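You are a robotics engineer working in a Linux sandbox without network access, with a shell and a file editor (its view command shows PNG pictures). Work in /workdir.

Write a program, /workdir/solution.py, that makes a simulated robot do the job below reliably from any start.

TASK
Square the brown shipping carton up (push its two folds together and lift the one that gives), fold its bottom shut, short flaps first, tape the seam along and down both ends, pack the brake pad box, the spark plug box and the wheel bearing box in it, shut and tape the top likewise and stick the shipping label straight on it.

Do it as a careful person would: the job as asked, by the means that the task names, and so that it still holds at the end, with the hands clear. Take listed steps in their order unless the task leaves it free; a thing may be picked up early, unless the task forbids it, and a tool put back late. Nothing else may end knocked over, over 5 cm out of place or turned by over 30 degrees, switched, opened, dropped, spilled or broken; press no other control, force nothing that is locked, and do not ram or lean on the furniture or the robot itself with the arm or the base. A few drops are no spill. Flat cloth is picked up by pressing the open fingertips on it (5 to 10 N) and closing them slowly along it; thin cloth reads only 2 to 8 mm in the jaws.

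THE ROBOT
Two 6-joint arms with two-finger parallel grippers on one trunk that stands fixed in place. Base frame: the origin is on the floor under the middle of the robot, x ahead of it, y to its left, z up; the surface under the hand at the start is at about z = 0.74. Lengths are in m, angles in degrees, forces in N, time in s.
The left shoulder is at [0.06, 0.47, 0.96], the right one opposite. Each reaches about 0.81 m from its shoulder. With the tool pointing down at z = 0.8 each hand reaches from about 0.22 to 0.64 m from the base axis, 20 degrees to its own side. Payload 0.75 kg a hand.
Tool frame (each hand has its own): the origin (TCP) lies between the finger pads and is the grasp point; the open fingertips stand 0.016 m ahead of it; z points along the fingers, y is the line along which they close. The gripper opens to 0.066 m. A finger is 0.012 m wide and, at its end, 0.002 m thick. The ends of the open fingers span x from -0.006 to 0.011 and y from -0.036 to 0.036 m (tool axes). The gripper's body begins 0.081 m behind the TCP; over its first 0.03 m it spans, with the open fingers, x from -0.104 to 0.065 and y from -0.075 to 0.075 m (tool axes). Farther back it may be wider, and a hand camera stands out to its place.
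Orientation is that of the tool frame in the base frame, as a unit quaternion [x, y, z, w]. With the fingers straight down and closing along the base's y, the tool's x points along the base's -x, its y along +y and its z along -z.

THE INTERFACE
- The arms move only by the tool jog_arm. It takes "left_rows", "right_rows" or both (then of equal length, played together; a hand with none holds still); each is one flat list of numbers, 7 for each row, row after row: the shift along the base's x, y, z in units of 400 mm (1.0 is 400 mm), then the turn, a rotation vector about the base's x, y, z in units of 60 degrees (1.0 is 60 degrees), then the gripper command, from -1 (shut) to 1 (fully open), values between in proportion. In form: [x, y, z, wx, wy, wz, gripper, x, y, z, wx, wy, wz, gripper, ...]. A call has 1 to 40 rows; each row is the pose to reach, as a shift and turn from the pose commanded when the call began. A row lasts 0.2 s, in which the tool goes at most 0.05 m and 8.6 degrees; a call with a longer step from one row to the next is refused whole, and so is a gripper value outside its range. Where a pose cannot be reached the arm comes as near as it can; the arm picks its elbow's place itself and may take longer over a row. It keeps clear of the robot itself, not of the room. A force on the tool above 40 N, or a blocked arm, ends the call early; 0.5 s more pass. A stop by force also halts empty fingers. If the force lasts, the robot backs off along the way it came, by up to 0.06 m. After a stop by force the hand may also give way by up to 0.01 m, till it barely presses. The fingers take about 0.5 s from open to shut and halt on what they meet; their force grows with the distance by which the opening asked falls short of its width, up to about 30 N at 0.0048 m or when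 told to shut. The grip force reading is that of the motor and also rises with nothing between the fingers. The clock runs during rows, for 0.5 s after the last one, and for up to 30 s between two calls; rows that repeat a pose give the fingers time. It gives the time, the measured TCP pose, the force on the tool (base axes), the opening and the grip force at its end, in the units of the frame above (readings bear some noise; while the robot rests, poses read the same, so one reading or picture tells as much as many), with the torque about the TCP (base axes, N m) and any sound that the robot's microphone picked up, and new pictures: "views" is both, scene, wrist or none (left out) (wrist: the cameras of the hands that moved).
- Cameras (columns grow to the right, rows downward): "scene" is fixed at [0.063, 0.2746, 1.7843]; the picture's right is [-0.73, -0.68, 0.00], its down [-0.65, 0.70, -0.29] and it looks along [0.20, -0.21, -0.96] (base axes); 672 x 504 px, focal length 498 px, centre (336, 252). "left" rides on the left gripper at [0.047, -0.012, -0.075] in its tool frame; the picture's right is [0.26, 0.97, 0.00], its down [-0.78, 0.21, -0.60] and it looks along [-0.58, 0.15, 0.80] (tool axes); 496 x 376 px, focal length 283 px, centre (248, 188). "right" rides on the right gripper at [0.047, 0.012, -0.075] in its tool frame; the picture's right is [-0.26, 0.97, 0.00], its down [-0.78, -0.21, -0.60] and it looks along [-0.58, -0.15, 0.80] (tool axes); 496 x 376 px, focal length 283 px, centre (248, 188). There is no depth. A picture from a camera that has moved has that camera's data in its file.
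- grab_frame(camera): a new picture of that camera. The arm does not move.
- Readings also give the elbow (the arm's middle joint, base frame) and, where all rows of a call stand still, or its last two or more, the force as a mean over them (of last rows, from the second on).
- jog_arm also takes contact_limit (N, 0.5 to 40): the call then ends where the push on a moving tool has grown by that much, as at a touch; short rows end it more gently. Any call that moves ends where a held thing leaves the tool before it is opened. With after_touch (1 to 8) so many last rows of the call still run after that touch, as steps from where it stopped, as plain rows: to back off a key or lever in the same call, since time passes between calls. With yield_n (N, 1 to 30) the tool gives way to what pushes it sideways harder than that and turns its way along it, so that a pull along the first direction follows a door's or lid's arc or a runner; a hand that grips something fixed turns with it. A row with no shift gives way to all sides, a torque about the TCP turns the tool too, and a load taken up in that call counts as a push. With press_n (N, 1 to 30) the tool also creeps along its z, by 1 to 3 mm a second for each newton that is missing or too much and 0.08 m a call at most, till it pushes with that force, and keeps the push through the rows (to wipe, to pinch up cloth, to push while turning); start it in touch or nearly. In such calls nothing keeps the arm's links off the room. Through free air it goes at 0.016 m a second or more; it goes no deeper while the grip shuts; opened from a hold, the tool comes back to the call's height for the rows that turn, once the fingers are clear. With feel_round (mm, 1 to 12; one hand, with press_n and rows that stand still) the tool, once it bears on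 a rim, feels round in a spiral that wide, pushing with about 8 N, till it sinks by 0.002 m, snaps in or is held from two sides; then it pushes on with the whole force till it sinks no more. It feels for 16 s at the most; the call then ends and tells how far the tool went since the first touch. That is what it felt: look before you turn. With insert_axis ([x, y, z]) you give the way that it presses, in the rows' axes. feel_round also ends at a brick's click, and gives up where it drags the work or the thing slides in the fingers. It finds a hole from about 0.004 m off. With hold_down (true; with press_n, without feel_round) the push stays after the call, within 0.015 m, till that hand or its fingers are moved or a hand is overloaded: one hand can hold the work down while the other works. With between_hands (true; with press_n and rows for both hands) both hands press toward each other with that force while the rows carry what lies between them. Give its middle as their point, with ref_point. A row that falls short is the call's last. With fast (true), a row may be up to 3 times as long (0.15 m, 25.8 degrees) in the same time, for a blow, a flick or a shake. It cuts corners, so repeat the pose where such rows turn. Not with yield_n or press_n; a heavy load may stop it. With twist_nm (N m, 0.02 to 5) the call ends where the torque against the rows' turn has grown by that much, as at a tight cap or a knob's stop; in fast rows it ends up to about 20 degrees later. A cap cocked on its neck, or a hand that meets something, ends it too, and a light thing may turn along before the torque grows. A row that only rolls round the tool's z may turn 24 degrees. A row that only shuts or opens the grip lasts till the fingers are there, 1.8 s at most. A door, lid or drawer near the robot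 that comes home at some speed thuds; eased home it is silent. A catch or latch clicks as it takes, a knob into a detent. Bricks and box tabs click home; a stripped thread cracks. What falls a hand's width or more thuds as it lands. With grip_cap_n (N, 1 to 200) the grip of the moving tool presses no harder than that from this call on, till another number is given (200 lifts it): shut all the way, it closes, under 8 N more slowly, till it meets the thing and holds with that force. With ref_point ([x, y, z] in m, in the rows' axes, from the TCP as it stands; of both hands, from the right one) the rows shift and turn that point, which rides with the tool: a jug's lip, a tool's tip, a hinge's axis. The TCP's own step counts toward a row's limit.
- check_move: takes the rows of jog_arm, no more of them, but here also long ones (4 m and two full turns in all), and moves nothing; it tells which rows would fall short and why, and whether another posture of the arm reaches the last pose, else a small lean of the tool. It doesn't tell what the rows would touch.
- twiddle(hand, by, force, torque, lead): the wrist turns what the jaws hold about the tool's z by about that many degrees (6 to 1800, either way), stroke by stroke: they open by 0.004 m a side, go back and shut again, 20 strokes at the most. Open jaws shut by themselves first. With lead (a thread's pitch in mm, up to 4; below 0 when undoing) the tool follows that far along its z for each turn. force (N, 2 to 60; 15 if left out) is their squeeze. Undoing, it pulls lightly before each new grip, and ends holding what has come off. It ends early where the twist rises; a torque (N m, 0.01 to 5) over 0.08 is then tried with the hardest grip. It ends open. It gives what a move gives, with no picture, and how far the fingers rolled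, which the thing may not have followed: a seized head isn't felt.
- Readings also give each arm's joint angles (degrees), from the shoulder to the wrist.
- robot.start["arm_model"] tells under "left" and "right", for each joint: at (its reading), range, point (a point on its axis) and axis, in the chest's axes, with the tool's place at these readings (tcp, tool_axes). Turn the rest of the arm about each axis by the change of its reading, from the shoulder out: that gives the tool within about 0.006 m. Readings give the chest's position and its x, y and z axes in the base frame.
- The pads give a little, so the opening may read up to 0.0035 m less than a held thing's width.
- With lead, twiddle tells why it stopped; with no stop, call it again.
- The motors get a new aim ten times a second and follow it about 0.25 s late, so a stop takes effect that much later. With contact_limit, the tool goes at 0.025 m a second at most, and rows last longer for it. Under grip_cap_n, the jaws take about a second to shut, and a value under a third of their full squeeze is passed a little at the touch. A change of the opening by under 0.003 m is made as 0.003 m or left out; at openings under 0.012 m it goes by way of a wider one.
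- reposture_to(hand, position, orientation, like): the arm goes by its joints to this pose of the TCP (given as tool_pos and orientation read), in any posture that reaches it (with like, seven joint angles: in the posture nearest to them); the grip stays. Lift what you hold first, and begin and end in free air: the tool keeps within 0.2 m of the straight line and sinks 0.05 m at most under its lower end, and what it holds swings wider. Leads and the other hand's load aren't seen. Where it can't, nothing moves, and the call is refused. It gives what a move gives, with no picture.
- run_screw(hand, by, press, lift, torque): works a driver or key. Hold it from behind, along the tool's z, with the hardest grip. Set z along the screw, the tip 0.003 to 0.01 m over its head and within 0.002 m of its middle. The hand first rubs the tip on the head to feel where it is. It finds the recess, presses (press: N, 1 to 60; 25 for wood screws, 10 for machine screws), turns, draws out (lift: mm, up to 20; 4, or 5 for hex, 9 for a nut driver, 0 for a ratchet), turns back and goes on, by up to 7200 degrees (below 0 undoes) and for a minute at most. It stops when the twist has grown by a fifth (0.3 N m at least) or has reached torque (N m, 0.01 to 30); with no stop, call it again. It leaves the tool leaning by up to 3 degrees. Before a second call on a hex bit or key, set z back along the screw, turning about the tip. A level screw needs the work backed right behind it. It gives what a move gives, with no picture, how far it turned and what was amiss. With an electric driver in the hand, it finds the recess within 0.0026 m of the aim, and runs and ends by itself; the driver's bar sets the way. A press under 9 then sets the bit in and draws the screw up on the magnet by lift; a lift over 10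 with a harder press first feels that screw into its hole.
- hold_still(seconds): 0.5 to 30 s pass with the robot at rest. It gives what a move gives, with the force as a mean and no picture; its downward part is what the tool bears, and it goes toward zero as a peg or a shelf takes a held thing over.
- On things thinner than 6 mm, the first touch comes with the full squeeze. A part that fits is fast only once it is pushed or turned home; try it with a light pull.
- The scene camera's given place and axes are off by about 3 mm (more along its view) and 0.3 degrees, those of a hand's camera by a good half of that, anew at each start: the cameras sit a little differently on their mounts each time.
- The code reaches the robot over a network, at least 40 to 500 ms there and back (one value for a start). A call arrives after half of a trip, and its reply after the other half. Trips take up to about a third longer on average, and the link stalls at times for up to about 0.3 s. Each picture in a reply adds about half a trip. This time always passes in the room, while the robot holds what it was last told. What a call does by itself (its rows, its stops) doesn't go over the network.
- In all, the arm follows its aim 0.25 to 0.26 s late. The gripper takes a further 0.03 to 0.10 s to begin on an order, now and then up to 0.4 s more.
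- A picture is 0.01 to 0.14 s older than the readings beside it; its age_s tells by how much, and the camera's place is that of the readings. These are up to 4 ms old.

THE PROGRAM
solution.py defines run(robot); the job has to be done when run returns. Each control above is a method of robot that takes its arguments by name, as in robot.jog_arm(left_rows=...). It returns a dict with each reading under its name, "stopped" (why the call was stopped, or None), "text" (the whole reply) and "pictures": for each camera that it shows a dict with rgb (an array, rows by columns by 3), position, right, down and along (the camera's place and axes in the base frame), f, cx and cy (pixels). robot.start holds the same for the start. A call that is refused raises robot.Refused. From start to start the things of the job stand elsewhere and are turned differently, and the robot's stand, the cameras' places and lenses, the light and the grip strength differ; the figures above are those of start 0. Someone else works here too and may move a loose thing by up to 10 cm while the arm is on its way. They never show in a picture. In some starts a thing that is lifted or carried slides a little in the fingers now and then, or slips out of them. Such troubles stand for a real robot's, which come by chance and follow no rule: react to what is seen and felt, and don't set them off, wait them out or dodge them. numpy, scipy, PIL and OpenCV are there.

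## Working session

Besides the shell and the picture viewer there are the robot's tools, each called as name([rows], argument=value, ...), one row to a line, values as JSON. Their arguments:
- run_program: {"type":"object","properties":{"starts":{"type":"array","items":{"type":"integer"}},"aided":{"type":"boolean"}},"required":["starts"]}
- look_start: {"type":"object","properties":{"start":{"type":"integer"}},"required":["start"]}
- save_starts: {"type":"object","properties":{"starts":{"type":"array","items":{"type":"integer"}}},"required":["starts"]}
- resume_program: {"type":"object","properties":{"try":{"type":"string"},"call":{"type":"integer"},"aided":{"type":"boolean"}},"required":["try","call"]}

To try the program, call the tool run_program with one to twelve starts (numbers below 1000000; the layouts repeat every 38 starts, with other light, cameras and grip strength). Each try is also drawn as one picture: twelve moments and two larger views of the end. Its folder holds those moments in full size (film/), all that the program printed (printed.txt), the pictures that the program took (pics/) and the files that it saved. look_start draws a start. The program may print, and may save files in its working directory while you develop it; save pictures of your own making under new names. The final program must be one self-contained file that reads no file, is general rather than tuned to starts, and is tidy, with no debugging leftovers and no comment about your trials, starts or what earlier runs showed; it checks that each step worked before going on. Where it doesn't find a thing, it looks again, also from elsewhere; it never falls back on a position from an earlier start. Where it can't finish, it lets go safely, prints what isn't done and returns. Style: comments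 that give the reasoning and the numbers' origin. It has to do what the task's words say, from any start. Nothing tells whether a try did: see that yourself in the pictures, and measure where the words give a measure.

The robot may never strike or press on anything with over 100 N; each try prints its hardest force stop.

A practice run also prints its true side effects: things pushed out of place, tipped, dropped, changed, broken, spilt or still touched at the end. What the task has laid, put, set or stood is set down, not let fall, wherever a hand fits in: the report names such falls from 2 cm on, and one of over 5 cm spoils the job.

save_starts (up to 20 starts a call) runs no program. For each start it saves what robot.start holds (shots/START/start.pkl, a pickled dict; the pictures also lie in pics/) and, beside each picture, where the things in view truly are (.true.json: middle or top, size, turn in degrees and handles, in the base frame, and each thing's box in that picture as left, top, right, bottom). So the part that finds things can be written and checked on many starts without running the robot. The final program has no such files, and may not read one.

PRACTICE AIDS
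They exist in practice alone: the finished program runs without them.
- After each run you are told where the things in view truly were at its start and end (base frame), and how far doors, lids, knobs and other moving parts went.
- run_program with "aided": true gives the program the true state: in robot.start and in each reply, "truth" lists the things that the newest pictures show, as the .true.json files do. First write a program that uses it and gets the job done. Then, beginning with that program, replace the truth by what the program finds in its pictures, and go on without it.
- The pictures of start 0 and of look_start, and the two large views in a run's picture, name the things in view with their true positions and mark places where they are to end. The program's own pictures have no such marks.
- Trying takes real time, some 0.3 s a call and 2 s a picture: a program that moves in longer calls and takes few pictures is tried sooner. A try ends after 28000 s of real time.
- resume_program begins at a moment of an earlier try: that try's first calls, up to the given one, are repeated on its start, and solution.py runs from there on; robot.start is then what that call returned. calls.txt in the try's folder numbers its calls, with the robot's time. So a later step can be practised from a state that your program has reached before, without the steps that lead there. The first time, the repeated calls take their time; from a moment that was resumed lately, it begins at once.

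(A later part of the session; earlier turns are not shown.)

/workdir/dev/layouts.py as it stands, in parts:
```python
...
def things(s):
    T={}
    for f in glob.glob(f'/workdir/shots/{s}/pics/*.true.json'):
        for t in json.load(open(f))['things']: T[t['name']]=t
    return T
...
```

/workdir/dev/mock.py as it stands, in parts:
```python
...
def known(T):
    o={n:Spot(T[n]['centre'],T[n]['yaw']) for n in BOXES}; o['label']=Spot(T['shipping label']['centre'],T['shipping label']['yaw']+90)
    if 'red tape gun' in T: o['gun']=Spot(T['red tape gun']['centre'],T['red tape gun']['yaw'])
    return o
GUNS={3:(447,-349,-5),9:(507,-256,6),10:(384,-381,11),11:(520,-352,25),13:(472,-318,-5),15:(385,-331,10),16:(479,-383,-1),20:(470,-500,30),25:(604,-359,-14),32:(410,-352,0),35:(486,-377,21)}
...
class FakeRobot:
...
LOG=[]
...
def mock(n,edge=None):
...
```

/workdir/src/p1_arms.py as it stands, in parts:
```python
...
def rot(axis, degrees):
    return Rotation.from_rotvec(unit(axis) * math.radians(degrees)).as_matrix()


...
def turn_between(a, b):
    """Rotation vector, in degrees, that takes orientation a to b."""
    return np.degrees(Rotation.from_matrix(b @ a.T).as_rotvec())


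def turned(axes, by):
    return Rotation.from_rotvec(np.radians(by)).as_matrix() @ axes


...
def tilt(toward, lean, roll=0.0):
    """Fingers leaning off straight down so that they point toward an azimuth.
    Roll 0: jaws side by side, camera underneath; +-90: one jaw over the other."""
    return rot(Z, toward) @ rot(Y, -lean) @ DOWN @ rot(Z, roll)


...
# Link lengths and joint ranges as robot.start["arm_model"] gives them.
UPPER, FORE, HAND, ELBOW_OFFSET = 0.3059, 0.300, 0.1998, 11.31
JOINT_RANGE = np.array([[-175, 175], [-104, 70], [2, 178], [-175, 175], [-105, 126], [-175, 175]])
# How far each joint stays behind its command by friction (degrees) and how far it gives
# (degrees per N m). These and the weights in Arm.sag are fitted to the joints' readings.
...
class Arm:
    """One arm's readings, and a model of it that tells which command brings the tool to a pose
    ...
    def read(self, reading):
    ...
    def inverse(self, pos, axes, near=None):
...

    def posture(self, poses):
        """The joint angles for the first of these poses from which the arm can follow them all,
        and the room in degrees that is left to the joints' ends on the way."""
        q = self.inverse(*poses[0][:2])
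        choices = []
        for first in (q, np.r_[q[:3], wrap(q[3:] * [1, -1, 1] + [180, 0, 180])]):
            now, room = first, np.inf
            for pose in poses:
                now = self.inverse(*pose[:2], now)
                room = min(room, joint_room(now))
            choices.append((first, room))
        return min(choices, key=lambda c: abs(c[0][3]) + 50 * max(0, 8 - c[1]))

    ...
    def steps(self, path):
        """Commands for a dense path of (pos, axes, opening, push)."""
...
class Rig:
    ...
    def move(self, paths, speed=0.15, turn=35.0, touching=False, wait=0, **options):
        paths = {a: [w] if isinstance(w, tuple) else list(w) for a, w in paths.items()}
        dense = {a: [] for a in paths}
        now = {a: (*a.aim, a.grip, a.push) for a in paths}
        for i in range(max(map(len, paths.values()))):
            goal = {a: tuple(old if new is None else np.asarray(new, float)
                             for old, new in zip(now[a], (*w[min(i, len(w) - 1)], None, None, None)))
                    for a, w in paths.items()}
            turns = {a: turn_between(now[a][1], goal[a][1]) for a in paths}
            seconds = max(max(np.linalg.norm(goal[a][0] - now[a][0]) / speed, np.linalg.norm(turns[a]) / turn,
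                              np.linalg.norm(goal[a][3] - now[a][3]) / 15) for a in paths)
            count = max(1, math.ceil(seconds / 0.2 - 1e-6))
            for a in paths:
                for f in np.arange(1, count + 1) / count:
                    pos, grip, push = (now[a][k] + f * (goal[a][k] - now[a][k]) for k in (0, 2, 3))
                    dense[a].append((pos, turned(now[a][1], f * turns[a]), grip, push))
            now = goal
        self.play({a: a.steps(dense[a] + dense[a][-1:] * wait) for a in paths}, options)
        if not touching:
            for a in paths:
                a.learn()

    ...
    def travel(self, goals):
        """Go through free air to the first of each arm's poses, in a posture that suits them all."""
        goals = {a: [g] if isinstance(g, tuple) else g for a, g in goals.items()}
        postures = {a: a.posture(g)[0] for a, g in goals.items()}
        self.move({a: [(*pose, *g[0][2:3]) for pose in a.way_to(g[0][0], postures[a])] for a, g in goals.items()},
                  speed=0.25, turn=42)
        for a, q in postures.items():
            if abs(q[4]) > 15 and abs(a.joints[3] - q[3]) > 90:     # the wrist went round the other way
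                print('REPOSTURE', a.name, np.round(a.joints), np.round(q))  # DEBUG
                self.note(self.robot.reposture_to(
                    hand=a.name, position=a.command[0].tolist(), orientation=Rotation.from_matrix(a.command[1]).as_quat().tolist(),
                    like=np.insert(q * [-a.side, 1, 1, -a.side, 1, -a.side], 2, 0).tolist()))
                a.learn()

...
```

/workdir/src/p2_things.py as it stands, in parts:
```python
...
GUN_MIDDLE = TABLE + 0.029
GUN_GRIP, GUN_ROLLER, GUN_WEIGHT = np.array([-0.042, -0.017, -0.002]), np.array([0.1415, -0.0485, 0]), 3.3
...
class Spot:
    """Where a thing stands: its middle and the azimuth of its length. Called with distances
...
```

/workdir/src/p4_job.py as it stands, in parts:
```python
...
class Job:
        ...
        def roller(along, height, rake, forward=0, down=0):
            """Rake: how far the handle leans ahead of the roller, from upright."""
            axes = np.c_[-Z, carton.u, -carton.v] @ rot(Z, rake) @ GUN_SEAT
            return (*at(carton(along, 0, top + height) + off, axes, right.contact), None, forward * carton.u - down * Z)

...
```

```bash
cd /workdir; sed -n 330,620p src/p4_job.py; cat dev/mock.py; cat dev/lst.sh
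```

```text
        quarter(start, 0.145, midway, 0.139, 162)
        quarter(midway.moved(0.059), 0.139, end, 0.105, 72)
        rig.move(clamp(end, 0.25, -18, 0.025, 0))
        self.hinge = UPRIGHT
        self.find_carton(OPEN_FLAPS, work)

    # -------------------------------------------------------------- tape

    def take_gun(self):
        """The gun's weight turns it in the jaws till its handle rests on the hand's body, with the
        hand leaning 41 degrees to it; taken at 33 degrees, it hardly swings."""
        rig, hand, gun = self.rig, self.right, self.locate('gun')
        grip, axes = gun(*GUN_GRIP[:2], GUN_MIDDLE + GUN_GRIP[2]), tilt(gun.yaw, 33, 180)
        rig.travel({hand: [(grip + 0.2 * Z, axes, OPEN), (grip, axes)]})
        rig.place({hand: (grip + 0.06 * Z, axes)}, speed=0.1)
        shift, turn = self.look_closely(hand, ['red'], gun_bodies(*gun.centre[:2], gun.yaw), grip)
        grip, axes = grip + shift, rot(Z, turn) @ axes
        rig.place({hand: (grip + 0.035 * Z, axes)}, speed=0.1)
        rig.place({hand: (grip, axes)}, speed=0.05)
        rig.grip(hand, 0)
        if abs(hand.width - 0.022) > 0.004:
            raise Trouble('the hand missed the handle')
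        self.gun_home = grip, rot(Z, gun.yaw + turn) @ GUN_SEAT
        hand.holding = 'gun'
        rig.move({hand: (grip + 0.1 * Z, axes, None, 3 * Z)}, speed=0.05, touching=True)
        hand.push = np.zeros(3)
        hand.contact = GUN_SEAT.T @ (GUN_ROLLER - GUN_GRIP)
        hand.load, hand.load_at = GUN_WEIGHT, GUN_SEAT.T @ (0.03 * X - GUN_GRIP)

    def return_gun(self):
        rig, hand, (grip, axes) = self.rig, self.right, self.gun_home
        rig.travel({hand: [(grip + 0.3 * Z, axes), (grip, axes)]})
        rig.place({hand: (grip + 0.03 * Z, axes)}, speed=0.1)
        hand.load, hand.contact, hand.holding = 0.0, TIP, None
        rig.move({hand: (grip - 0.003 * Z, axes)}, speed=0.02, touching=True)
        rig.grip(hand, OPEN)
        rig.move({hand: (grip + 0.15 * Z, axes)}, speed=0.1)

    def tape_seam(self):
        """Up the far wall, along the seam and down the near wall, while the left hand holds the flaps
        down. The tape takes hold from about 5 N on a wall and 9 N on the springy top. It is heard
        to rip off the roll every 20 mm, and to snap when it is cut."""
        carton, rig, left, right = self.find_carton(RESTING), self.rig, self.left, self.right
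        top, end = self.hinge + BOARD, HALF_LONG + BOARD + ROLLER_RADIUS
        off = np.zeros(3)       # what to add to the roller's place to get the arm's aim

        def across(height, newtons=0):
            return (*at(carton(-0.03 - height / 2, 0, top + height), tilt(carton.yaw, 38), TIP + 0.004 * X), OPEN, -newtons * Z)

        def beside(height, newtons=0):
            return (*at(carton(-0.03, 0.058, top + height), tilt(carton.yaw - 50, 45), TIP + 0.004 * X), 0.0, -newtons * Z)

        def roller(along, height, rake, forward=0, down=0):
            """Rake: how far the handle leans ahead of the roller, from upright."""
            axes = np.c_[-Z, carton.u, -carton.v] @ rot(Z, rake) @ GUN_SEAT
            return (*at(carton(along, 0, top + height) + off, axes, right.contact), None, forward * carton.u - down * Z)

        def roll(*steps, speed=0.03, wait=0):
            rig.heard.clear()
            rig.move({right: [roller(*s) for s in steps]}, speed=speed, turn=15, touching=True, wait=wait)
            self.check_gun(steps[-1], top)  # DEBUG
            return rig.heard

        def feel(direction):
            off[:] -= direction * (right.lag() @ direction)

        self.take_gun()
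        rig.move({right: (np.r_[right.aim[0][:2], top + 0.17],)}, speed=0.1)
        rig.travel({right: [roller(end + 0.02, 0.085, 3), roller(0, 0, 20), roller(-end, -0.07, 56)]})
        rig.place({right: roller(0.06, 0.085, 0)})
        self.check_gun('hover', top)  # DEBUG
        off -= find_roller(View(rig.look()), carton.moved(0.06), top + 0.085)
        print('off', np.round(1000 * off @ carton.u), np.round(1000 * off @ carton.v))  # DEBUG
        rig.move({right: roller(end + 0.05, 0.085, 0)})
        rig.travel({left: across(0.12)})
        rig.place({left: across(0.055)}, speed=0.1)
        rig.move({left: [across(0.035, 1), across(0, 12), across(0, 18)]}, speed=0.03, touching=True)
        rig.place({right: roller(end + 0.035, -0.056, 0)})
        # The gun must never move back, or it tears the tape off; so take up the joints' slack first.
        roll((end + 0.025, -0.048, 0))
        for newtons in (3, 4.5, 6, 7.5, 9):
            if 'rip' in roll((end, -0.046, 0, -newtons), speed=0.02, wait=2):
                break
        else:
            raise Trouble('the tape does not take hold')
        newtons = max(newtons + 1, 6)
        roll((end, -0.008, 0, -newtons))
        on_wall = right.point() @ carton.u
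        for height in np.arange(0.002, 0.04, 0.007):       # till the roller runs on to the top
            roll((end, height, 0, -newtons))
            if right.point() @ carton.u < on_wall - 0.012:
                break
        roll((end - 0.012, height + 0.002, 3, -3), (end - 0.022, 0.010, 5, -3, 8), (0.085, 0.008, 8, -3, 9))
        feel(Z)
        roll((0.055, 0.008, 10, -3, 10))
        rig.move({left: [across(0), across(0.045)]}, speed=0.05)
        rig.move({left: [beside(0.045), beside(0.002)]}, speed=0.06)
        rig.move({left: beside(0, 16)}, touching=True)
        roll((-0.04, 0.008, 30, -1, 10))
        feel(Z)
        roll((-0.07, 0.008, 38, -1, 10), (-0.095, 0.008, 48, -1, 10))
        on_top = right.point()[2]
        for along in np.arange(-0.103, -0.18, -0.008):     # till it runs off the top
            roll((along, 0.008, 50, -1, 9))
            if right.point()[2] < on_top - 0.012:
                break
        feel(carton.u)
        roll((along, -0.018, 55, 1, 1))
        roll((along, -0.018, 56, 8, 1))
        # Brought upright, the gun sets its blade on the tape, 25 mm behind the roller.
        for height, rake in ((-0.035, 56), (-0.05, 56), (-0.06, 56), (-0.07, 56), (-0.07, 48), (-0.07, 40), (-0.07, 30)):
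            if 'snap' in roll((along, height, rake, 8, 1)):
                break
        roll((along, height, rake), (along - 0.03, height, 35))
        rig.move({right: roller(along - 0.03, 0.04, 30)}, speed=0.06)
        rig.move({left: [beside(0), beside(0.08)]}, speed=0.06)
        rig.move({right: roller(-end, 0.08, 20)})
        self.park(left)
        self.return_gun()
        self.check_tape()

    def check_tape(self):
        view = self.scene()
        carton = self.find_carton(SHUT, view=view)
        self.show_tape(view)  # DEBUG
        strip = view.plan(view.mask('tape'), carton, np.arange(-0.11, 0.11, 0.004), np.arange(-0.008, 0.009, 0.004), self.hinge + BOARD)
        print('strip', strip.mean())  # DEBUG
        if np.mean(strip > 0.5) < 0.9:
            raise Trouble('the tape does not cover the seam')

    # -------------------------------------------------------------- packing

    def grasp_for(self, name, box):
        """The hand, the yaw and the shift along the box with which most room is left round the hand."""
        length, width, _ = BOXES[name]
        arm = self.left if box.centre[1] > 0 else self.right
        obstacles = self.obstacles(name) + [PLATFORM, Block(self.carton, 2 * HALF_LONG + 0.01, 2 * HALF_WIDE + 0.01, UPRIGHT + FLAP)]
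        choices = []
        for turn in range(0, 360, 90 if length == width else 180):
            for shift in (0, -0.012, 0.012):
                spot = box.moved(0, 0, turn).moved(shift)
                poses = [(spot(0, 0, TABLE + height), tilt(spot.yaw, 0), min(width + 0.016, OPEN)) for height in (0.024, 0.05, 0.08, 0.14)]
                room = clearance(np.vstack([hand_points(*pose) for pose in poses]), obstacles)
                twist = abs(wrap(spot.yaw - azimuth(box.centre - arm.shoulder)))
                choices.append((min(room, 0.012) - 0.2 * abs(shift) - twist * 1e-5 - (twist > 160), room, spot, shift))
        return (arm, *max(choices, key=lambda c: c[0])[1:])

    def slide_box(self, name, box):
        """Draw a box that stands too near something out into the open, with the fingertips on its top."""
        rig, arm = self.rig, self.grasp_for(name, box)[0]
        length, width, height = BOXES[name]
        obstacles = self.obstacles(name) + [PLATFORM, Block(self.carton, 2 * HALF_LONG + 0.01, 2 * HALF_WIDE + 0.01, UPRIGHT + FLAP)]

        def on_top(spot, above=0.0, newtons=0):
            return (*at(spot(0, 0, TABLE + height + above), tilt(spot.yaw, 0)), 0.0, -newtons * Z)

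        def room(spot):
            return min(clearance(hand_points(*on_top(spot)), obstacles), 0.015) - 1e-5 * abs(wrap(spot.yaw - azimuth(box.centre - arm.shoulder)))

        def merit(shift):
            path = np.vstack([cuboid(Spot(box.centre + f * shift, box.yaw), length, width, TABLE + 0.01, TABLE + 0.02) for f in (0.3, 0.6, 1)])
            return (min(self.grasp_for(name, Spot(box.centre + shift, box.yaw))[1], 0.02) + min(clearance(path, obstacles), 0.005)
                    + min(path[:, 0].min() - self.edge, 0) - 0.05 * np.linalg.norm(shift))

        press = max((box.moved(along, 0, turn) for along in (0, -0.2 * length, 0.2 * length) for turn in range(0, 360, 45)), key=room)
        shift = max((distance * heading(a) for distance in (0.025, 0.05) for a in range(0, 360, 30)), key=merit)
        goal = Spot(press.centre + shift, press.yaw)
        print('slide box', box, press, np.round(shift, 3), room(press), merit(shift))  # DEBUG
        rig.travel({arm: on_top(press, 0.2)})
        rig.place({arm: on_top(press, 0.02)})
        rig.move({arm: [on_top(press), on_top(press, 0, 4), on_top(goal, 0, 4), on_top(goal), on_top(goal, 0.02)]}, speed=0.03, touching=True)
        self.rise(1.0, arm)

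    def pack(self, name, side, floor):
        """The hand's rail (0.15 m) only just fits across the carton (0.17 m). Leaning the hand
        sideways puts the box down beside the middle, so that there is room for two rows."""
        rig, (length, width, height) = self.rig, BOXES[name]
        carton = self.find_carton(OPEN_FLAPS)
        for slides_left in (2, 1, 0):
            box = self.locate(name)
            arm, room, spot, along = self.grasp_for(name, box)
            print('grasp', arm.name, round(room, 3), spot, along)  # DEBUG
            if room > 0.004 or not slides_left:
                break
            self.slide_box(name, box)
        grip, axes, opening = spot(0, 0, TABLE + 0.024), tilt(spot.yaw, 0), min(width + 0.016, OPEN)
        rig.travel({arm: [(grip + 0.22 * Z, axes, OPEN), (grip, axes)]})
        rig.place({arm: (grip + 0.075 * Z, axes)})
        shift, turn = self.look_closely(arm, [BOX_COLOURS[name], 'white'], [cuboid(box, length, width, TABLE, TABLE + height)], grip)
        grip, axes = grip + shift, rot(Z, turn) @ axes
        rig.place({arm: (grip + 0.035 * Z, axes, opening)}, speed=0.08)
        rig.place({arm: (grip, axes)}, speed=0.05)
        rig.grip(arm, 0, 12)
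        print(name, arm.width)  # DEBUG
        if abs(arm.width - width) > 0.005:
            raise Trouble('the hand missed the box')
        arm.holding = name
        rig.move({arm: (grip + 0.22 * Z, axes)})
        axes = rot(carton.u, side * 20) @ tilt(carton.yaw, 0)
        low = floor + 0.024 * cos(20) + width / 2 * sin(20)

        def inside(across, height):
            return carton(along - 0.003, side * across, height), axes

        rig.travel({arm: [inside(0.022, 0.985), inside(0.032, low)]})
        rig.place({arm: inside(0.022, 0.97)})
        for step in ((0.022, 0.9), (0.032, 0.86), (0.032, low - 0.005)):
            rig.move({arm: inside(*step)}, speed=0.05, touching=True)
            show(arm)  # DEBUG
        self.check('down', arm.name, name)  # DEBUG
        arm.holding = None
        rig.grip(arm, OPEN)
        rig.move({arm: [inside(0.024, low + 0.025), inside(0.028, 0.86), inside(0.022, 0.9), inside(0.022, 0.985)]}, speed=0.08)
        self.check('packed', arm.name, 'box')  # DEBUG
        del self.things[name]

    # -------------------------------------------------------------- the label

    def stick_label(self):
        """Pinch the end that stands out over the feeder, lay the other end on a long flap, and hold
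        it there with the right hand while the left one comes off the glue. Then wipe it down."""
        rig, left, right, top, shelf = self.rig, self.left, self.right, UPRIGHT + BOARD, TABLE + FEEDER[2]
        carton, label = self.find_carton(SHUT), self.locate('label')
        shift, turn = np.zeros(3), 0.0

        def hold(spot, along, height, opening=None):
            """The hand comes from 45 degrees aside, where its rail passes the carton's edge."""
            return (*at(spot(along, 0, height) + shift, tilt(spot.yaw + turn, 65, 90) @ rot(Y, 45)), opening)

        rig.travel({left: [hold(label, -0.1, shelf + 0.2, OPEN), hold(label, -0.046, shelf)]})
        rig.place({left: hold(label, -0.1, shelf + 0.025)}, speed=0.1)
        shift, turn = self.look_closely(left, ['white'], [cuboid(label, *LABEL, shelf, shelf)], label(-0.046, 0, shelf))
        rig.place({left: hold(label, -0.085, shelf, 0.03)}, speed=0.08)
        rig.place({left: hold(label, -0.046, shelf)}, speed=0.04)
        rig.grip(left, 0)
        rig.move({left: [hold(label, -0.04, shelf + 0.03), hold(label, -0.02, shelf + 0.08), hold(label, -0.02, shelf + 0.15)]},
                 speed=0.05, touching=True)
        self.check('lifted', 'scene', 'label')  # DEBUG
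        goal = carton.moved(0, 0.043)
        rig.travel({left: hold(goal, -0.017, top + 0.12)})
        rig.place({left: hold(goal, -0.017, top + 0.095)})
        self.check('hover', 'scene', 'ship')  # DEBUG
        # The label hangs at 45 degrees; its far end stays put while the hand sinks round it.
        rig.move({left: [hold(goal, -0.017, top + 0.07), hold(goal, -0.03, top + 0.052), hold(goal, -0.034, top + 0.046)]},
                 speed=0.03, touching=True)

        def dab(across, height, newtons=0):
            return (*at(goal(0.04, across, top + height), tilt(carton.yaw + 120, 20)), 0.0, -newtons * Z)

        def wipe(along, opening, height=0.0, newtons=0):
            return (*at(goal(along, 0, top + height), tilt(carton.yaw, 35), TIP + 0.004 * X), opening, -newtons * Z)

        rig.travel({right: dab(0, 0.09)})
        rig.move({right: [dab(0, 0.012), dab(0, 0, 4)]}, speed=0.04, touching=True)
        self.check('dab', 'scene', 'ship')  # DEBUG
        rig.grip(left, 0.014)
        rig.move({left: [hold(goal, -0.075, top + 0.048), hold(goal, -0.10, top + 0.09)]}, speed=0.03, touching=True)
        rig.move({right: [dab(0, 0), dab(0, 0.025), dab(-0.1, 0.025), dab(-0.1, 0.008), dab(-0.1, 0, 10)]}, speed=0.05, touching=True)
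        rig.travel({left: wipe(0.03, 0.016, 0.07)})
        for opening in (0.016, 0.05):
            rig.move({left: [wipe(0.03, opening, 0.03)]})
            rig.move({left: [wipe(0.045, opening, 0.01), wipe(0.045, opening, 0, 3), wipe(-0.055, opening, 0, 3), wipe(-0.055, opening),
                             wipe(-0.055, opening, 0.03)]}, speed=0.04, touching=True)
            self.check('wiped', 'scene', 'ship')  # DEBUG
        rig.move({right: [dab(-0.1, 0), dab(-0.1, 0.03)]}, speed=0.05)
        self.rise(top + 0.12)
        self.park()
        self.check('end', 'scene', 'ship')  # DEBUG

    def steps(self):
        return [('square the carton up', self.square),
                ('turn it', self.bring_to_work),
                ("fold the bottom's short flaps", self.fold_short_flaps),
                ("fold the bottom's long flaps", self.fold_long_flaps),
                ('tape the bottom', self.tape_seam),
                ('turn the carton over', self.turn_over),
                ('set it straight', self.bring_to_work),
                ('pack the brake pad box', lambda: self.pack('brake pad box', -1, FLOOR)),
                ('pack the spark plug box', lambda: self.pack('spark plug box', 1, FLOOR)),
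                ('pack the wheel bearing box', lambda: self.pack('wheel bearing box', 1, FLOOR + BOXES['spark plug box'][2])),
                ("fold the top's short flaps", self.fold_short_flaps),
                ("fold the top's long flaps", self.fold_long_flaps),
                ('tape the top', self.tape_seam),
                ('stick the label on', self.stick_label)]
"""offline kinematic check: load the debug build with an ideal rig and ideal eyes"""
import sys, pickle, numpy as np, types, os, subprocess
sys.path.insert(0,'/workdir/dev')
src=''.join(open('/workdir/src/'+f).read() for f in ['p1_arms.py','dbg.py','p2_things.py','p3_eyes.py','p4_job.py','dbg_eyes.py'])
open('/tmp/built.py','w').write(src); sys.path.insert(0,'/tmp')
import built as S
from built import *
from layouts import things
def pic(s,cam='scene'):
    d=pickle.load(open(f'/workdir/shots/{s}/start.pkl','rb'))['pictures'][cam]; return {k:np.array(v) if k!='f' else v for k,v in d.items()}
def load(p):
    import json; d=json.load(open(p.replace('.png','.json'))); d={k:np.array(v) if isinstance(v,list) else v for k,v in d.items()}; d['rgb']=cv2.imread(p)[...,::-1].copy(); return d
def flat_of(T):
    for k,d in (('',0.085),(' back wall',-0.085),(' left wall',0.12),(' right wall',-0.12)):
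        n='brown shipping carton'+k
        if n in T:
            yaw=next(T[m]['yaw'] for m in ('brown shipping carton','brown shipping carton inside') if m in T)
            return Spot(T[n]['centre'],yaw).moved(d)
def known(T):
    o={n:Spot(T[n]['centre'],T[n]['yaw']) for n in BOXES}; o['label']=Spot(T['shipping label']['centre'],T['shipping label']['yaw']+90)
    if 'red tape gun' in T: o['gun']=Spot(T['red tape gun']['centre'],T['red tape gun']['yaw'])
    return o
GUNS={3:(447,-349,-5),9:(507,-256,6),10:(384,-381,11),11:(520,-352,25),13:(472,-318,-5),15:(385,-331,10),16:(479,-383,-1),20:(470,-500,30),25:(604,-359,-14),32:(410,-352,0),35:(486,-377,21)}
EDGES={**{s:0.25 for s in (2,7,8,12,16,22,25,29,30,31,33,34,35,37)},19:0.3}
class FakeRobot:
    def __init__(s,n): s.start=pickle.load(open(f'/workdir/shots/{n}/start.pkl','rb'))
LOG=[]
def play(self,wanted,options):
    n=len(next(iter(wanted.values())))
    for i in range(n):
        for a,st in wanted.items():
            pos,axes,a.grip,a.push,a.slack,a.aim=st[i]; a.command=(pos,axes); a.pos,a.axes=a.aim; a.joints=a.inverse(a.pos,a.axes,a.joints); a.width=a.grip
            if a.grip==0 and 'grip_cap_n' in options: a.width=self.next_width
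        LOG.append((self.stage,[(a.pos,a.axes,a.joints.copy(),a.grip,a.load,a.command) for a in self.arms],self.free,self.job.state()))
    self.time+=0.2*n+0.8; CLIPS.clear(); self.heard+=['rip']
def mock(n,edge=None):
    S.print=lambda *a,**k:None
    S.Rig.play=play; S.Rig.stage=''; S.Rig.free=False; S.Rig.wait=lambda s,t:setattr(s,'time',s.time+t); S.Rig.look=lambda *a:None; S.View=lambda *a:None
    if not hasattr(S.Rig,'travel0'):
        S.Rig.travel0=S.Rig.travel
        def travel(s,g): s.free=True; s.travel0(g); s.free=False
        S.Rig.travel=travel
    S.Job.check=S.Job.check_gun=S.Job.report=S.Job.check_tape=lambda *a:None; S.show=S.keep=lambda *a:None
    T=things(n); K=known(T); flat=[flat_of(T)]
    if 'gun' not in K: g=GUNS[n]; K['gun']=Spot(np.array(g[:2])/1000,g[2])
    S.find_table_edge=lambda v:edge or EDGES.get(n,0.2); S.find_flat=lambda v:(flat[0],1); S.find_roller=lambda *a:np.zeros(3)
    j=S.Job(FakeRobot(n)); j.rig.job=j; j.flaps=None; j.notes=[]
    def thing(v,name,*a): j.rig.next_width=BOXES[name][1] if name in BOXES else 0.022*(name=='gun'); return K[name],1
    S.find_thing=thing
    def fc(flaps,near=None,view=None): j.park(); j.flaps=flaps; j.carton=near or j.carton; j.corner=90; return j.carton
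    j.find_carton=fc; j.look_closely=lambda *a:(np.zeros(3),0.0)
    j.state=lambda:(dict(j.things),j.carton,j.hinge,j.flaps)
    sf=j.slide_flat
    def slide(a,b): sf(a,b); flat[0]=b; j.notes.append('slide')
    j.slide_flat=slide; sb=j.slide_box
    def slide_box(name,box):
        k=len(LOG); sb(name,box); arm=0 if box.centre[1]>0 else 1; P=np.array([l[1][arm][0] for l in LOG[k:]]); low=P[P[:,2]<P[:,2].min()+0.002]
        K[name]=Spot(box.centre+low[-1]-low[0],box.yaw); j.notes.append('box '+name[:3]+str(np.round((low[-1]-low[0])[:2]*1000)))
    j.slide_box=slide_box
    LOG.clear(); return j
sh=[np.array([0.06,0.47,0.96]),np.array([0.06,-0.47,0.96])]
def stats():
    out={}
    for st in dict.fromkeys(l[0] for l in LOG):
        L=[l for l in LOG if l[0]==st]; rows=[l[1] for l in L]; o=out[st]={}
        for k in (0,1):
            q=np.array([r[k][2] for r in rows]); room=np.minimum(q-JOINT_RANGE[:,0],JOINT_RANGE[:,1]-q); i,jj=np.unravel_index(room.argmin(),room.shape)
            w=np.array([r[k][0]-HAND*r[k][1][:,2] for r in rows]); d=np.linalg.norm(w-sh[k],axis=1)
            C=np.array([r[k][5][0]+hand_shape(r[k][3])@r[k][5][1].T for r in rows]); plat=np.hypot(np.maximum(C[...,0]-0.16,0),np.maximum(C[...,2]-0.83,0)).min(1)
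            H=np.array([r[k][0]+hand_shape(r[k][3])@r[k][1].T for r in rows]); near=(1,'',0); box=(1,0)
            for i2,(l,h) in enumerate(zip(L,H)):
                th,c,hinge,flaps=l[3]
                if h[:,2].min()<0.85:
                    for n,sp in th.items():
                        if not((n=='gun' and 'tape' in st) or n in st): near=min(near,(clearance(h,blocks(n,sp)),n[:5],i2))
                if l[2] and c is not None and flaps is not None: box=min(box,(Block(c,0.25,0.18,hinge+FLAP*cos(min(flaps))+0.004).distance(h),i2))
            o['LR'[k]]=dict(room=(room.min(),jj,i),reach=(d.max(),d.argmax()),plat=(plat.min(),plat.argmin()),near=near,box=box,table=(H[...,2].min()-TABLE,0))
        hh=[np.linalg.norm((r[0][0]+hand_shape(r[0][3])@r[0][1].T)[:,None]-(r[1][0]+hand_shape(r[1][3])@r[1][1].T)[None],axis=2).min() for r in rows[::2]]
        o['hands']=(min(hh),2*int(np.argmin(hh))); o['n']=len(rows)
    return out
def problems():
    out=[]
    for st,o in stats().items():
        for k in 'LR':
            a=o[k]; p=[]
            if a['room'][0]<3: p.append('room %.0f j%d@%d'%a['room'])
            if a['reach'][0]>0.598: p.append('reach %.3f@%d'%a['reach'])
            if a['plat'][0]<0.03: p.append('plat %.3f@%d'%a['plat'])
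            if a['near'][0]<0.006: p.append('near %.3f %s@%d'%a['near'])
            if a['box'][0]<0.012: p.append('carton %.3f@%d'%a['box'])
            if p: out.append('%s/%d %s %s'%(st[:2]+st[-12:],o['n'],k,', '.join(p)))
        if o['hands'][0]<0.015: out.append('%s hands %.3f@%d'%(st[:2],*o['hands']))
    return out
if __name__=='__main__':
    for n in map(int,sys.argv[1:]):
        j=mock(n)
        for i,(what,step) in enumerate(j.steps()): j.rig.stage='%02d %s'%(i,what); step()
        print(n,round(j.rig.time),j.notes,*problems(),sep=' | ',flush=True)
#!/bin/bash
/workdir/dev/last.sh ${1:-1} 400 | sed "s/ q \[[^]]*\]//g; s/ tilt 90//; s/ at \[[^]]*\]//g; s/\[ /[/g; s/'//g" | grep -v '^ *[~^]*$' | cut -c1-${2:-200}
```

```bash
cd /workdir; python - <<'E'
import re
p='src/p1_arms.py'; s=open(p).read()
s=s.replace('''UPPER, FORE, HAND, ELBOW_OFFSET = 0.3059, 0.300, 0.1998, 11.31
''','''UPPER, FORE, HAND, ELBOW_OFFSET = 0.3059, 0.300, 0.1998, 11.31
REACH = UPPER + FORE - 0.013        # of the wrist, short of a straight elbow
''')
s=s.replace('''    def posture(self, poses):''','''    def within_reach(self, pos, axes, *rest):
        """The same place, with the hand leaning as far as it takes for the wrist to get there."""
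        for _ in range(100):
            wrist = pos - HAND * axes[:, 2] - self.shoulder
            if np.linalg.norm(wrist) <= REACH:
                break
            axes = rot(np.cross(axes[:, 2], wrist), 0.5) @ axes
        return (pos, axes, *rest)

    def posture(self, poses):''')
s=s.replace('''dense[a].append((pos, turned(now[a][1], f * turns[a]), grip, push))''','''dense[a].append(a.within_reach(pos, turned(now[a][1], f * turns[a]), grip, push))''')
s=s.replace('''        goals = {a: [g] if isinstance(g, tuple) else g for a, g in goals.items()}
''','''        goals = {a: [a.within_reach(*pose) for pose in ([g] if isinstance(g, tuple) else g)] for a, g in goals.items()}
''')
open(p,'w').write(s)
p='src/p4_job.py'; s=open(p).read()
s=s.replace("rig.move({right: roller(end + 0.05, 0.085, 0)})","rig.move({right: roller(end + 0.05, 0.06, 14)})")
s=s.replace("[roller(end + 0.02, 0.085, 3), roller(0, 0, 20), roller(-end, -0.07, 56)]","[roller(0.06, 0.085, 0), roller(end, 0, 0), roller(0, 0, 20), roller(-end, -0.07, 56)]")
open(p,'w').write(s)
p='dev/mock.py'; s=open(p).read()
s=s.replace("    S.Job.check=S.Job","""    if not hasattr(S.Arm,'wr0'):
        S.Arm.wr0=S.Arm.within_reach
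        def wr(a,pos,axes,*r):
            o=a.wr0(pos,axes,*r); d=np.linalg.norm(turn_between(axes,o[1]))
            if d>1: k=(LOG[-1][0][:2] if LOG else '',a.name[0]); LEAN[k]=max(LEAN.get(k,(0,0)),(round(d),round(float(pos[2]),3)))
            return o
        S.Arm.within_reach=wr
    LEAN.clear()
    S.Job.check=S.Job""").replace("LOG=[]\n","LOG=[]; LEAN={}\n").replace("print(n,round(j.rig.time),j.notes,","print(n,round(j.rig.time),j.notes,' '.join('%s%s:%d@%.2f'%(*k,*v) for k,v in LEAN.items()),")
open(p,'w').write(s)
E
cd dev; (python mock.py 14 19 & python mock.py 0 7; wait) 2>&1 | sed 's/ | /\n   /g'; python - <<'E'
import sys; sys.path.insert(0,'/workdir/dev')
from layouts import things
for n in range(38):
    T=things(n); print(n,[tuple(round(1000*x) for x in T[k]['centre'][:2]) for k in ('brake pad box','spark plug box','wheel bearing box','shipping label')],end='; ' if n%2==0 else '\n')
E
```

```text
14
   840
   []
   01r:9@1.06 02r:9@1.06 08l:7@0.98
   13the label on/338 L carton -0.001@131
   13the label on/338 R carton -0.003@221
   13 hands 0.008@240
0
   867
   ['slide']
   r:3@1.04 01r:9@1.06 02r:9@1.06 08l:9@0.98
   08ark plug box/149 L plat 0.004@59
   09 bearing box/145 R plat 0.019@65
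   13the label on/336 L carton -0.001@129
   13the label on/336 R carton -0.003@219
   13 hands 0.008@238
19
   859
   ['slide']
   01r:18@1.06 02r:13@1.02 04r:5@1.18 08l:13@0.98 10r:8@0.98 13r:6@0.95
   00he carton up/315 L near 0.002 spark@154
   00he carton up/315 R near 0.002 wheel@152
   05 carton over/236 R room 1 j5@93
   13the label on/335 L carton -0.001@129
   13the label on/335 R carton -0.003@220
   13 hands 0.008@238
7
   840
   []
   01r:9@1.06 02r:9@1.06 08l:7@0.98
   04e the bottom/541 R room -28 j5@538
   05 carton over/234 R room 3 j5@0
   07rake pad box/108 L near 0.004 label@34
   12tape the top/543 R room -28 j5@540
   13the label on/334 L carton -0.001@127
   13the label on/334 R room 3 j5@0, carton -0.003@217
   13 hands 0.008@236
0 [(339, 373), (229, 303), (249, -267), (520, 364)]; 1 [(321, 306), (223, 280), (223, -340), (443, 305)]
2 [(331, 478), (379, 335), (352, -208), (582, 318)]; 3 [(388, 351), (284, 379), (393, -192), (483, 412)]
4 [(390, 344), (311, 182), (273, -390), (493, 255)]; 5 [(388, 237), (445, 405), (268, -285), (564, 279)]
6 [(403, 400), (280, 401), (276, -197), (559, 395)]; 7 [(442, 303), (332, 224), (323, -340), (543, 305)]
8 [(380, 299), (537, 257), (323, -290), (543, 355)]; 9 [(427, 396), (311, 361), (264, -198), (559, 378)]
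10 [(290, 387), (238, 231), (223, -340), (443, 305)]; 11 [(273, 246), (362, 314), (254, -192), (523, 311)]
12 [(421, 425), (360, 321), (323, -240), (543, 405)]; 13 [(311, 379), (422, 384), (338, -188), (536, 420)]
14 [(298, 289), (370, 435), (273, -290), (493, 355)]; 15 [(329, 313), (344, 450), (223, -290), (443, 355)]
16 [(445, 274), (351, 333), (328, -313), (563, 283)]; 17 [(321, 480), (288, 285), (324, -160), (542, 401)]
18 [(309, 423), (343, 310), (223, -290), (443, 355)]; 19 [(472, 379), (432, 237), (352, -304), (637, 376)]
20 [(362, 223), (251, 296), (273, -246), (525, 264)]; 21 [(360, 420), (242, 338), (223, -290), (443, 355)]
22 [(438, 341), (368, 483), (323, -240), (543, 405)]; 23 [(374, 517), (336, 357), (256, -190), (585, 374)]
24 [(404, 178), (260, 211), (306, -443), (436, 317)]; 25 [(332, 333), (400, 223), (317, -336), (547, 285)]
26 [(367, 402), (273, 380), (273, -240), (493, 405)]; 27 [(324, 360), (276, 241), (273, -340), (493, 305)]
28 [(380, 390), (311, 248), (259, -297), (536, 366)]; 29 [(437, 303), (394, 446), (307, -273), (592, 348)]
30 [(472, 331), (361, 251), (308, -284), (590, 329)]; 31 [(396, 290), (370, 416), (320, -315), (551, 316)]
32 [(293, 298), (304, 417), (324, -294), (524, 319)]; 33 [(416, 474), (385, 379), (323, -190), (543, 455)]
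34 [(450, 443), (488, 251), (303, -366), (615, 293)]; 35 [(393, 245), (374, 333), (319, -288), (629, 292)]
36 [(342, 279), (343, 403), (271, -302), (530, 365)]; 37 [(441, 342), (397, 471), (323, -240), (543, 405)]
```

```bash
cd /workdir/dev; cat > /tmp/d1.py <<'E'
import sys; sys.path.insert(0,'/workdir/dev')
from mock import *
n=int(sys.argv[1]); st=int(sys.argv[2]); arm=int(sys.argv[3]); a,b=int(sys.argv[4]),int(sys.argv[5]); stp=int(sys.argv[6]) if len(sys.argv)>6 else 1
j=mock(n)
for i,(what,step) in enumerate(j.steps()[:st+1]): j.rig.stage='%02d %s'%(i,what); step()
L=[l for l in LOG if l[0][:2]=='%02d'%st]
for i in range(a,min(b,len(L)),stp):
    r=L[i][1][arm]; print(i,np.round(r[0]*1000).astype(int),np.round(r[2]).astype(int),np.round(r[1][:,2],2),'free' if L[i][2] else '')
E
python /tmp/d1.py 7 4 1 470 545 3 & python /tmp/d1.py 14 13 0 100 150 3 > /tmp/o2; wait; cat /tmp/o2
```

```text
470 [ 245  -31 1168] [ 75  -3  85 -23  57  46] [ 0.48  0.54 -0.69] free
473 [ 263  -64 1159] [ 71  -7  91 -21  55  57] [ 0.49  0.52 -0.7 ] free
476 [ 280  -97 1150] [ 66 -11  96 -19  54  69] [ 0.5   0.49 -0.71] free
479 [ 298 -130 1141] [ 61 -15 101 -16  53  81] [ 0.51  0.47 -0.72] free
482 [ 315 -163 1132] [ 56 -18 105 -14  51  93] [ 0.53  0.44 -0.72] free
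485 [ 333 -196 1123] [ 50 -20 109 -12  50 105] [ 0.55  0.4  -0.73] free
488 [ 350 -229 1115] [ 44 -22 112 -10  48 116] [ 0.58  0.37 -0.73] free
491 [ 368 -262 1106] [ 37 -23 115  -8  47 128] [ 0.6   0.32 -0.73] free
494 [ 385 -295 1097] [ 31 -23 116  -6  45 140] [ 0.62  0.28 -0.74] free
497 [ 403 -328 1088] [ 24 -23 117  -4  44 152] [ 0.63  0.23 -0.74] free
500 [ 420 -361 1079] [ 18 -22 118  -2  42 163] [ 0.64  0.18 -0.75] free
503 [ 438 -394 1070] [ 11 -19 118   0  41 175] [ 0.65  0.13 -0.75] free
506 [ 444 -405 1028] [  9 -17 123   1  32 179] [ 0.65  0.11 -0.75] 
509 [ 444 -405  971] [  9 -12 131   1  20 179] [ 0.65  0.11 -0.75] 
512 [ 444 -405  913] [  9  -5 137   3   7 176] [ 0.65  0.11 -0.75] 
515 [ 444 -405  855] [  9   5 140  -3  -7 183] [ 0.65  0.11 -0.75] 
518 [ 444 -405  797] [  9  18 141  -1 -20 181] [ 0.65  0.11 -0.75] 
521 [ 444 -405  786] [  9  20 141  -1 -22 181] [ 0.65  0.11 -0.75] 
524 [ 444 -405  775] [  9  23 140  -1 -24 180] [ 0.65  0.11 -0.75] 
527 [ 444 -405  764] [  9  25 140  -1 -26 180] [ 0.65  0.11 -0.75] 
530 [ 444 -405  764] [  9  25 140  -1 -26 180] [ 0.65  0.11 -0.75] 
533 [ 444 -405  783] [  9  21 141  -1 -23 180] [ 0.65  0.11 -0.75] 
536 [ 444 -405  840] [  9   8 141  -2 -10 182] [ 0.65  0.11 -0.75] 
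539 [ 444 -405  898] [  9  -2 138   6   4 174] [ 0.65  0.11 -0.75] 
100 [463 344 950] [-44  22 112  76  79 -24] [ 0.64  0.71 -0.3 ] 
103 [455 325 970] [-47  20 111  75  81 -20] [ 0.66  0.69 -0.29] free
106 [431 269 970] [-55  22 108  74  84 -18] [ 0.72  0.63 -0.28] free
109 [408 213 971] [-63  25 103  72  88 -15] [ 0.77  0.57 -0.27] free
112 [384 157 971] [-69  29  95  71  91 -13] [ 0.81  0.52 -0.27] free
115 [360 101 971] [-74  35  84  69  94 -10] [ 0.84  0.47 -0.27] free
118 [336  45 972] [-78  42  70  68  97  -7] [ 0.85  0.43 -0.3 ] free
121 [336  45 937] [-78  45  72  68  95 -12] [ 0.85  0.43 -0.3 ] 
124 [336  45 922] [-78  46  72  68  94 -13] [ 0.85  0.43 -0.3 ] 
127 [327  48 908] [-79  47  74  67  94 -16] [ 0.85  0.43 -0.3 ] 
130 [320  51 898] [-80  47  75  66  94 -18] [ 0.85  0.43 -0.3 ] 
133 [320  51 898] [-80  47  75  66  94 -18] [ 0.85  0.43 -0.3 ] free
136 [320  51 898] [-80  47  75  66  94 -18] [ 0.85  0.43 -0.3 ] free
139 [320  51 898] [-80  47  75  66  94 -18] [ 0.85  0.43 -0.3 ] free
142 [320  51 898] [-80  47  75  66  94 -18] [ 0.85  0.43 -0.3 ] free
145 [320  51 898] [-80  47  75  66  94 -18] [ 0.85  0.43 -0.3 ] free
148 [320  51 898] [-80  47  75  66  94 -18] [ 0.85  0.43 -0.3 ] free
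```

```bash
cd /workdir/dev; cat > /tmp/d2.py <<'E'
import sys; sys.path.insert(0,'/workdir/dev')
from mock import *
r=FakeRobot(14); print([j['range'] for j in r.start['arm_model']['right']['joints']] if 'joints' in r.start['arm_model']['right'] else r.start['arm_model']['right'])
a=Arm('right',r.start)
for n in range(38):
    K=known(things(n))
    if 'gun' not in K: g=GUNS[n]; K['gun']=Spot(np.array(g[:2])/1000,g[2])
    g=K['gun']; grip=g(*GUN_GRIP[:2],GUN_MIDDLE-0.002); ax=tilt(g.yaw,33,180)
    print(n,g,*[np.round(a.inverse(grip+h*Z,ax,np.array([0,0,0,0,0,170.])))[[0,3,4,5]].astype(int) for h in (0,0.06)])
E
python /tmp/d2.py
```

```text
{'at': [63.3, 34.2, 0.0, 41.74, 0.08, 105.41, 62.77], 'range': [[-175.0, 175.0], [-104.0, 70.0], [0.0, 0.0], [2.0, 178.0], [-175.0, 175.0], [-105.0, 126.0], [-175.0, 175.0]], 'point': [[0.06, -0.47, -0.0481], [0.06, -0.47, 0.0], [0.06, -0.47, 0.0], [0.1579, -0.2754, 0.2147], [0.2451, -0.102, 0.2633], [0.2887, -0.0154, 0.2876], [0.2874, -0.0175, 0.1829]], 'axis': [[0.0, 0.0, 1.0], [-0.8934, 0.4493, 0.0], [0.0, 0.0, 0.0], [-0.8934, 0.4493, 0.0], [0.4359, 0.8666, 0.243], [-0.8935, 0.4491, 0.0013], [-0.0117, -0.0204, -0.9997]], 'slides': [False, False, False, False, False, False, False], 'tcp': [0.2864, -0.0195, 0.0879], 'tool_axes': [[-0.9999, -0.0087, 0.0111], [-0.0089, 0.9998, -0.0203], [-0.0109, -0.0203, -0.9997]]}
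0 (0.3890,-0.2540,22.0) [ 36  27 -17 166] [ 36  79  -8 113]
1 (0.3820,-0.3810,10.0) [ 15   6 -25 178] [ 15  23  -7 161]
2 (0.4330,-0.3100,10.0) [ 27  35 -16 161] [ 27  89  -9 105]
3 (0.4470,-0.3490,-5.0) [ 26  60 -19 149] [ 26 101 -17 106]
4 (0.4320,-0.4310,10.0) [ -1 -18 -19 188] [ -1 -63  -7 234]
5 (0.4120,-0.4310,19.0) [ -7 -39 -22 195] [ -7 -84 -14 242]
6 (0.4330,-0.2550,12.0) [ 36  56 -16 145] [ 36 104 -13  96]
7 (0.4820,-0.3810,10.0) [  9  -1 -12 181] [  9  21   1 158]
8 (0.4820,-0.3310,10.0) [ 19  27 -11 161] [ 19 -67   5 254]
9 (0.5070,-0.2560,6.0) [ 31  90 -13 112] [ 31 -54  17 255]
10 (0.3840,-0.3810,11.0) [ 14   3 -25 179] [ 14  13  -6 169]
11 (0.5200,-0.3520,25.0) [  7 -71 -10 235] [  7  55  12 110]
12 (0.4820,-0.2810,10.0) [ 28  58 -11 138] [ 28 -63  11 258]
13 (0.4720,-0.3180,-5.0) [ 30  77 -19 133] [ 30 -69  19 278]
14 (0.4320,-0.3310,10.0) [ 23  25 -17 167] [ 23  79  -7 112]
15 (0.3850,-0.3310,10.0) [ 28  26 -23 171] [ 28  70 -10 126]
16 (0.4790,-0.3830,-1.0) [ 15  39 -14 155] [ 15 100  -9  93]
17 (0.4710,-0.2810,4.0) [ 32  72 -15 133] [ 32 -67  16 270]
18 (0.3820,-0.3310,10.0) [ 29  26 -23 171] [ 29  70 -11 127]
19 (0.5770,-0.3100,22.0) [ 13  54   6 118] [ 13  22  13 151]
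20 (0.4700,-0.5000,30.0) [-23 -98 -26 231] [-23  62  30  74]
21 (0.3820,-0.3310,10.0) [ 29  26 -23 171] [ 29  70 -11 127]
22 (0.4820,-0.2810,10.0) [ 28  58 -11 138] [ 28 -63  11 258]
23 (0.4750,-0.3060,31.0) [ 14 -52 -12 217] [14 67 10 99]
24 (0.4040,-0.4480,16.0) [-10 -37 -23 193] [-10 -82 -14 239]
25 (0.6040,-0.3590,-14.0) [ 18 -59  20 266] [ 18 -43  25 249]
26 (0.4320,-0.2810,10.0) [ 33  49 -16 152] [ 33  99 -12 100]
27 (0.4320,-0.3810,10.0) [ 12   3 -18 179] [ 12  15  -3 167]
28 (0.4630,-0.3380,0.0) [ 25  54 -16 148] [ 25 102 -13  98]
29 (0.5180,-0.3220,9.0) [ 19  49  -7 140] [ 19 -44   8 232]
30 (0.4790,-0.3400,13.0) [ 16   9 -11 174] [ 16 -51   2 233]
31 (0.5060,-0.2980,1.0) [ 27  82 -14 121] [ 27 -60  16 261]
32 (0.4100,-0.3520,0.0) [ 27  42 -21 163] [ 27  87 -14 116]
33 (0.4820,-0.2310,10.0) [ 35  84 -14 118] [ 35 -57  16 258]
34 (0.5280,-0.3560,31.0) [  4 -91 -15 247] [  4  56  18 102]
35 (0.4860,-0.3770,21.0) [  5 -45 -13 211] [ 5 72  9 94]
36 (0.4620,-0.2840,12.0) [ 28  45 -12 150] [ 28 -72   9 265]
37 (0.4820,-0.2810,10.0) [ 28  58 -11 138] [ 28 -63  11 258]
```

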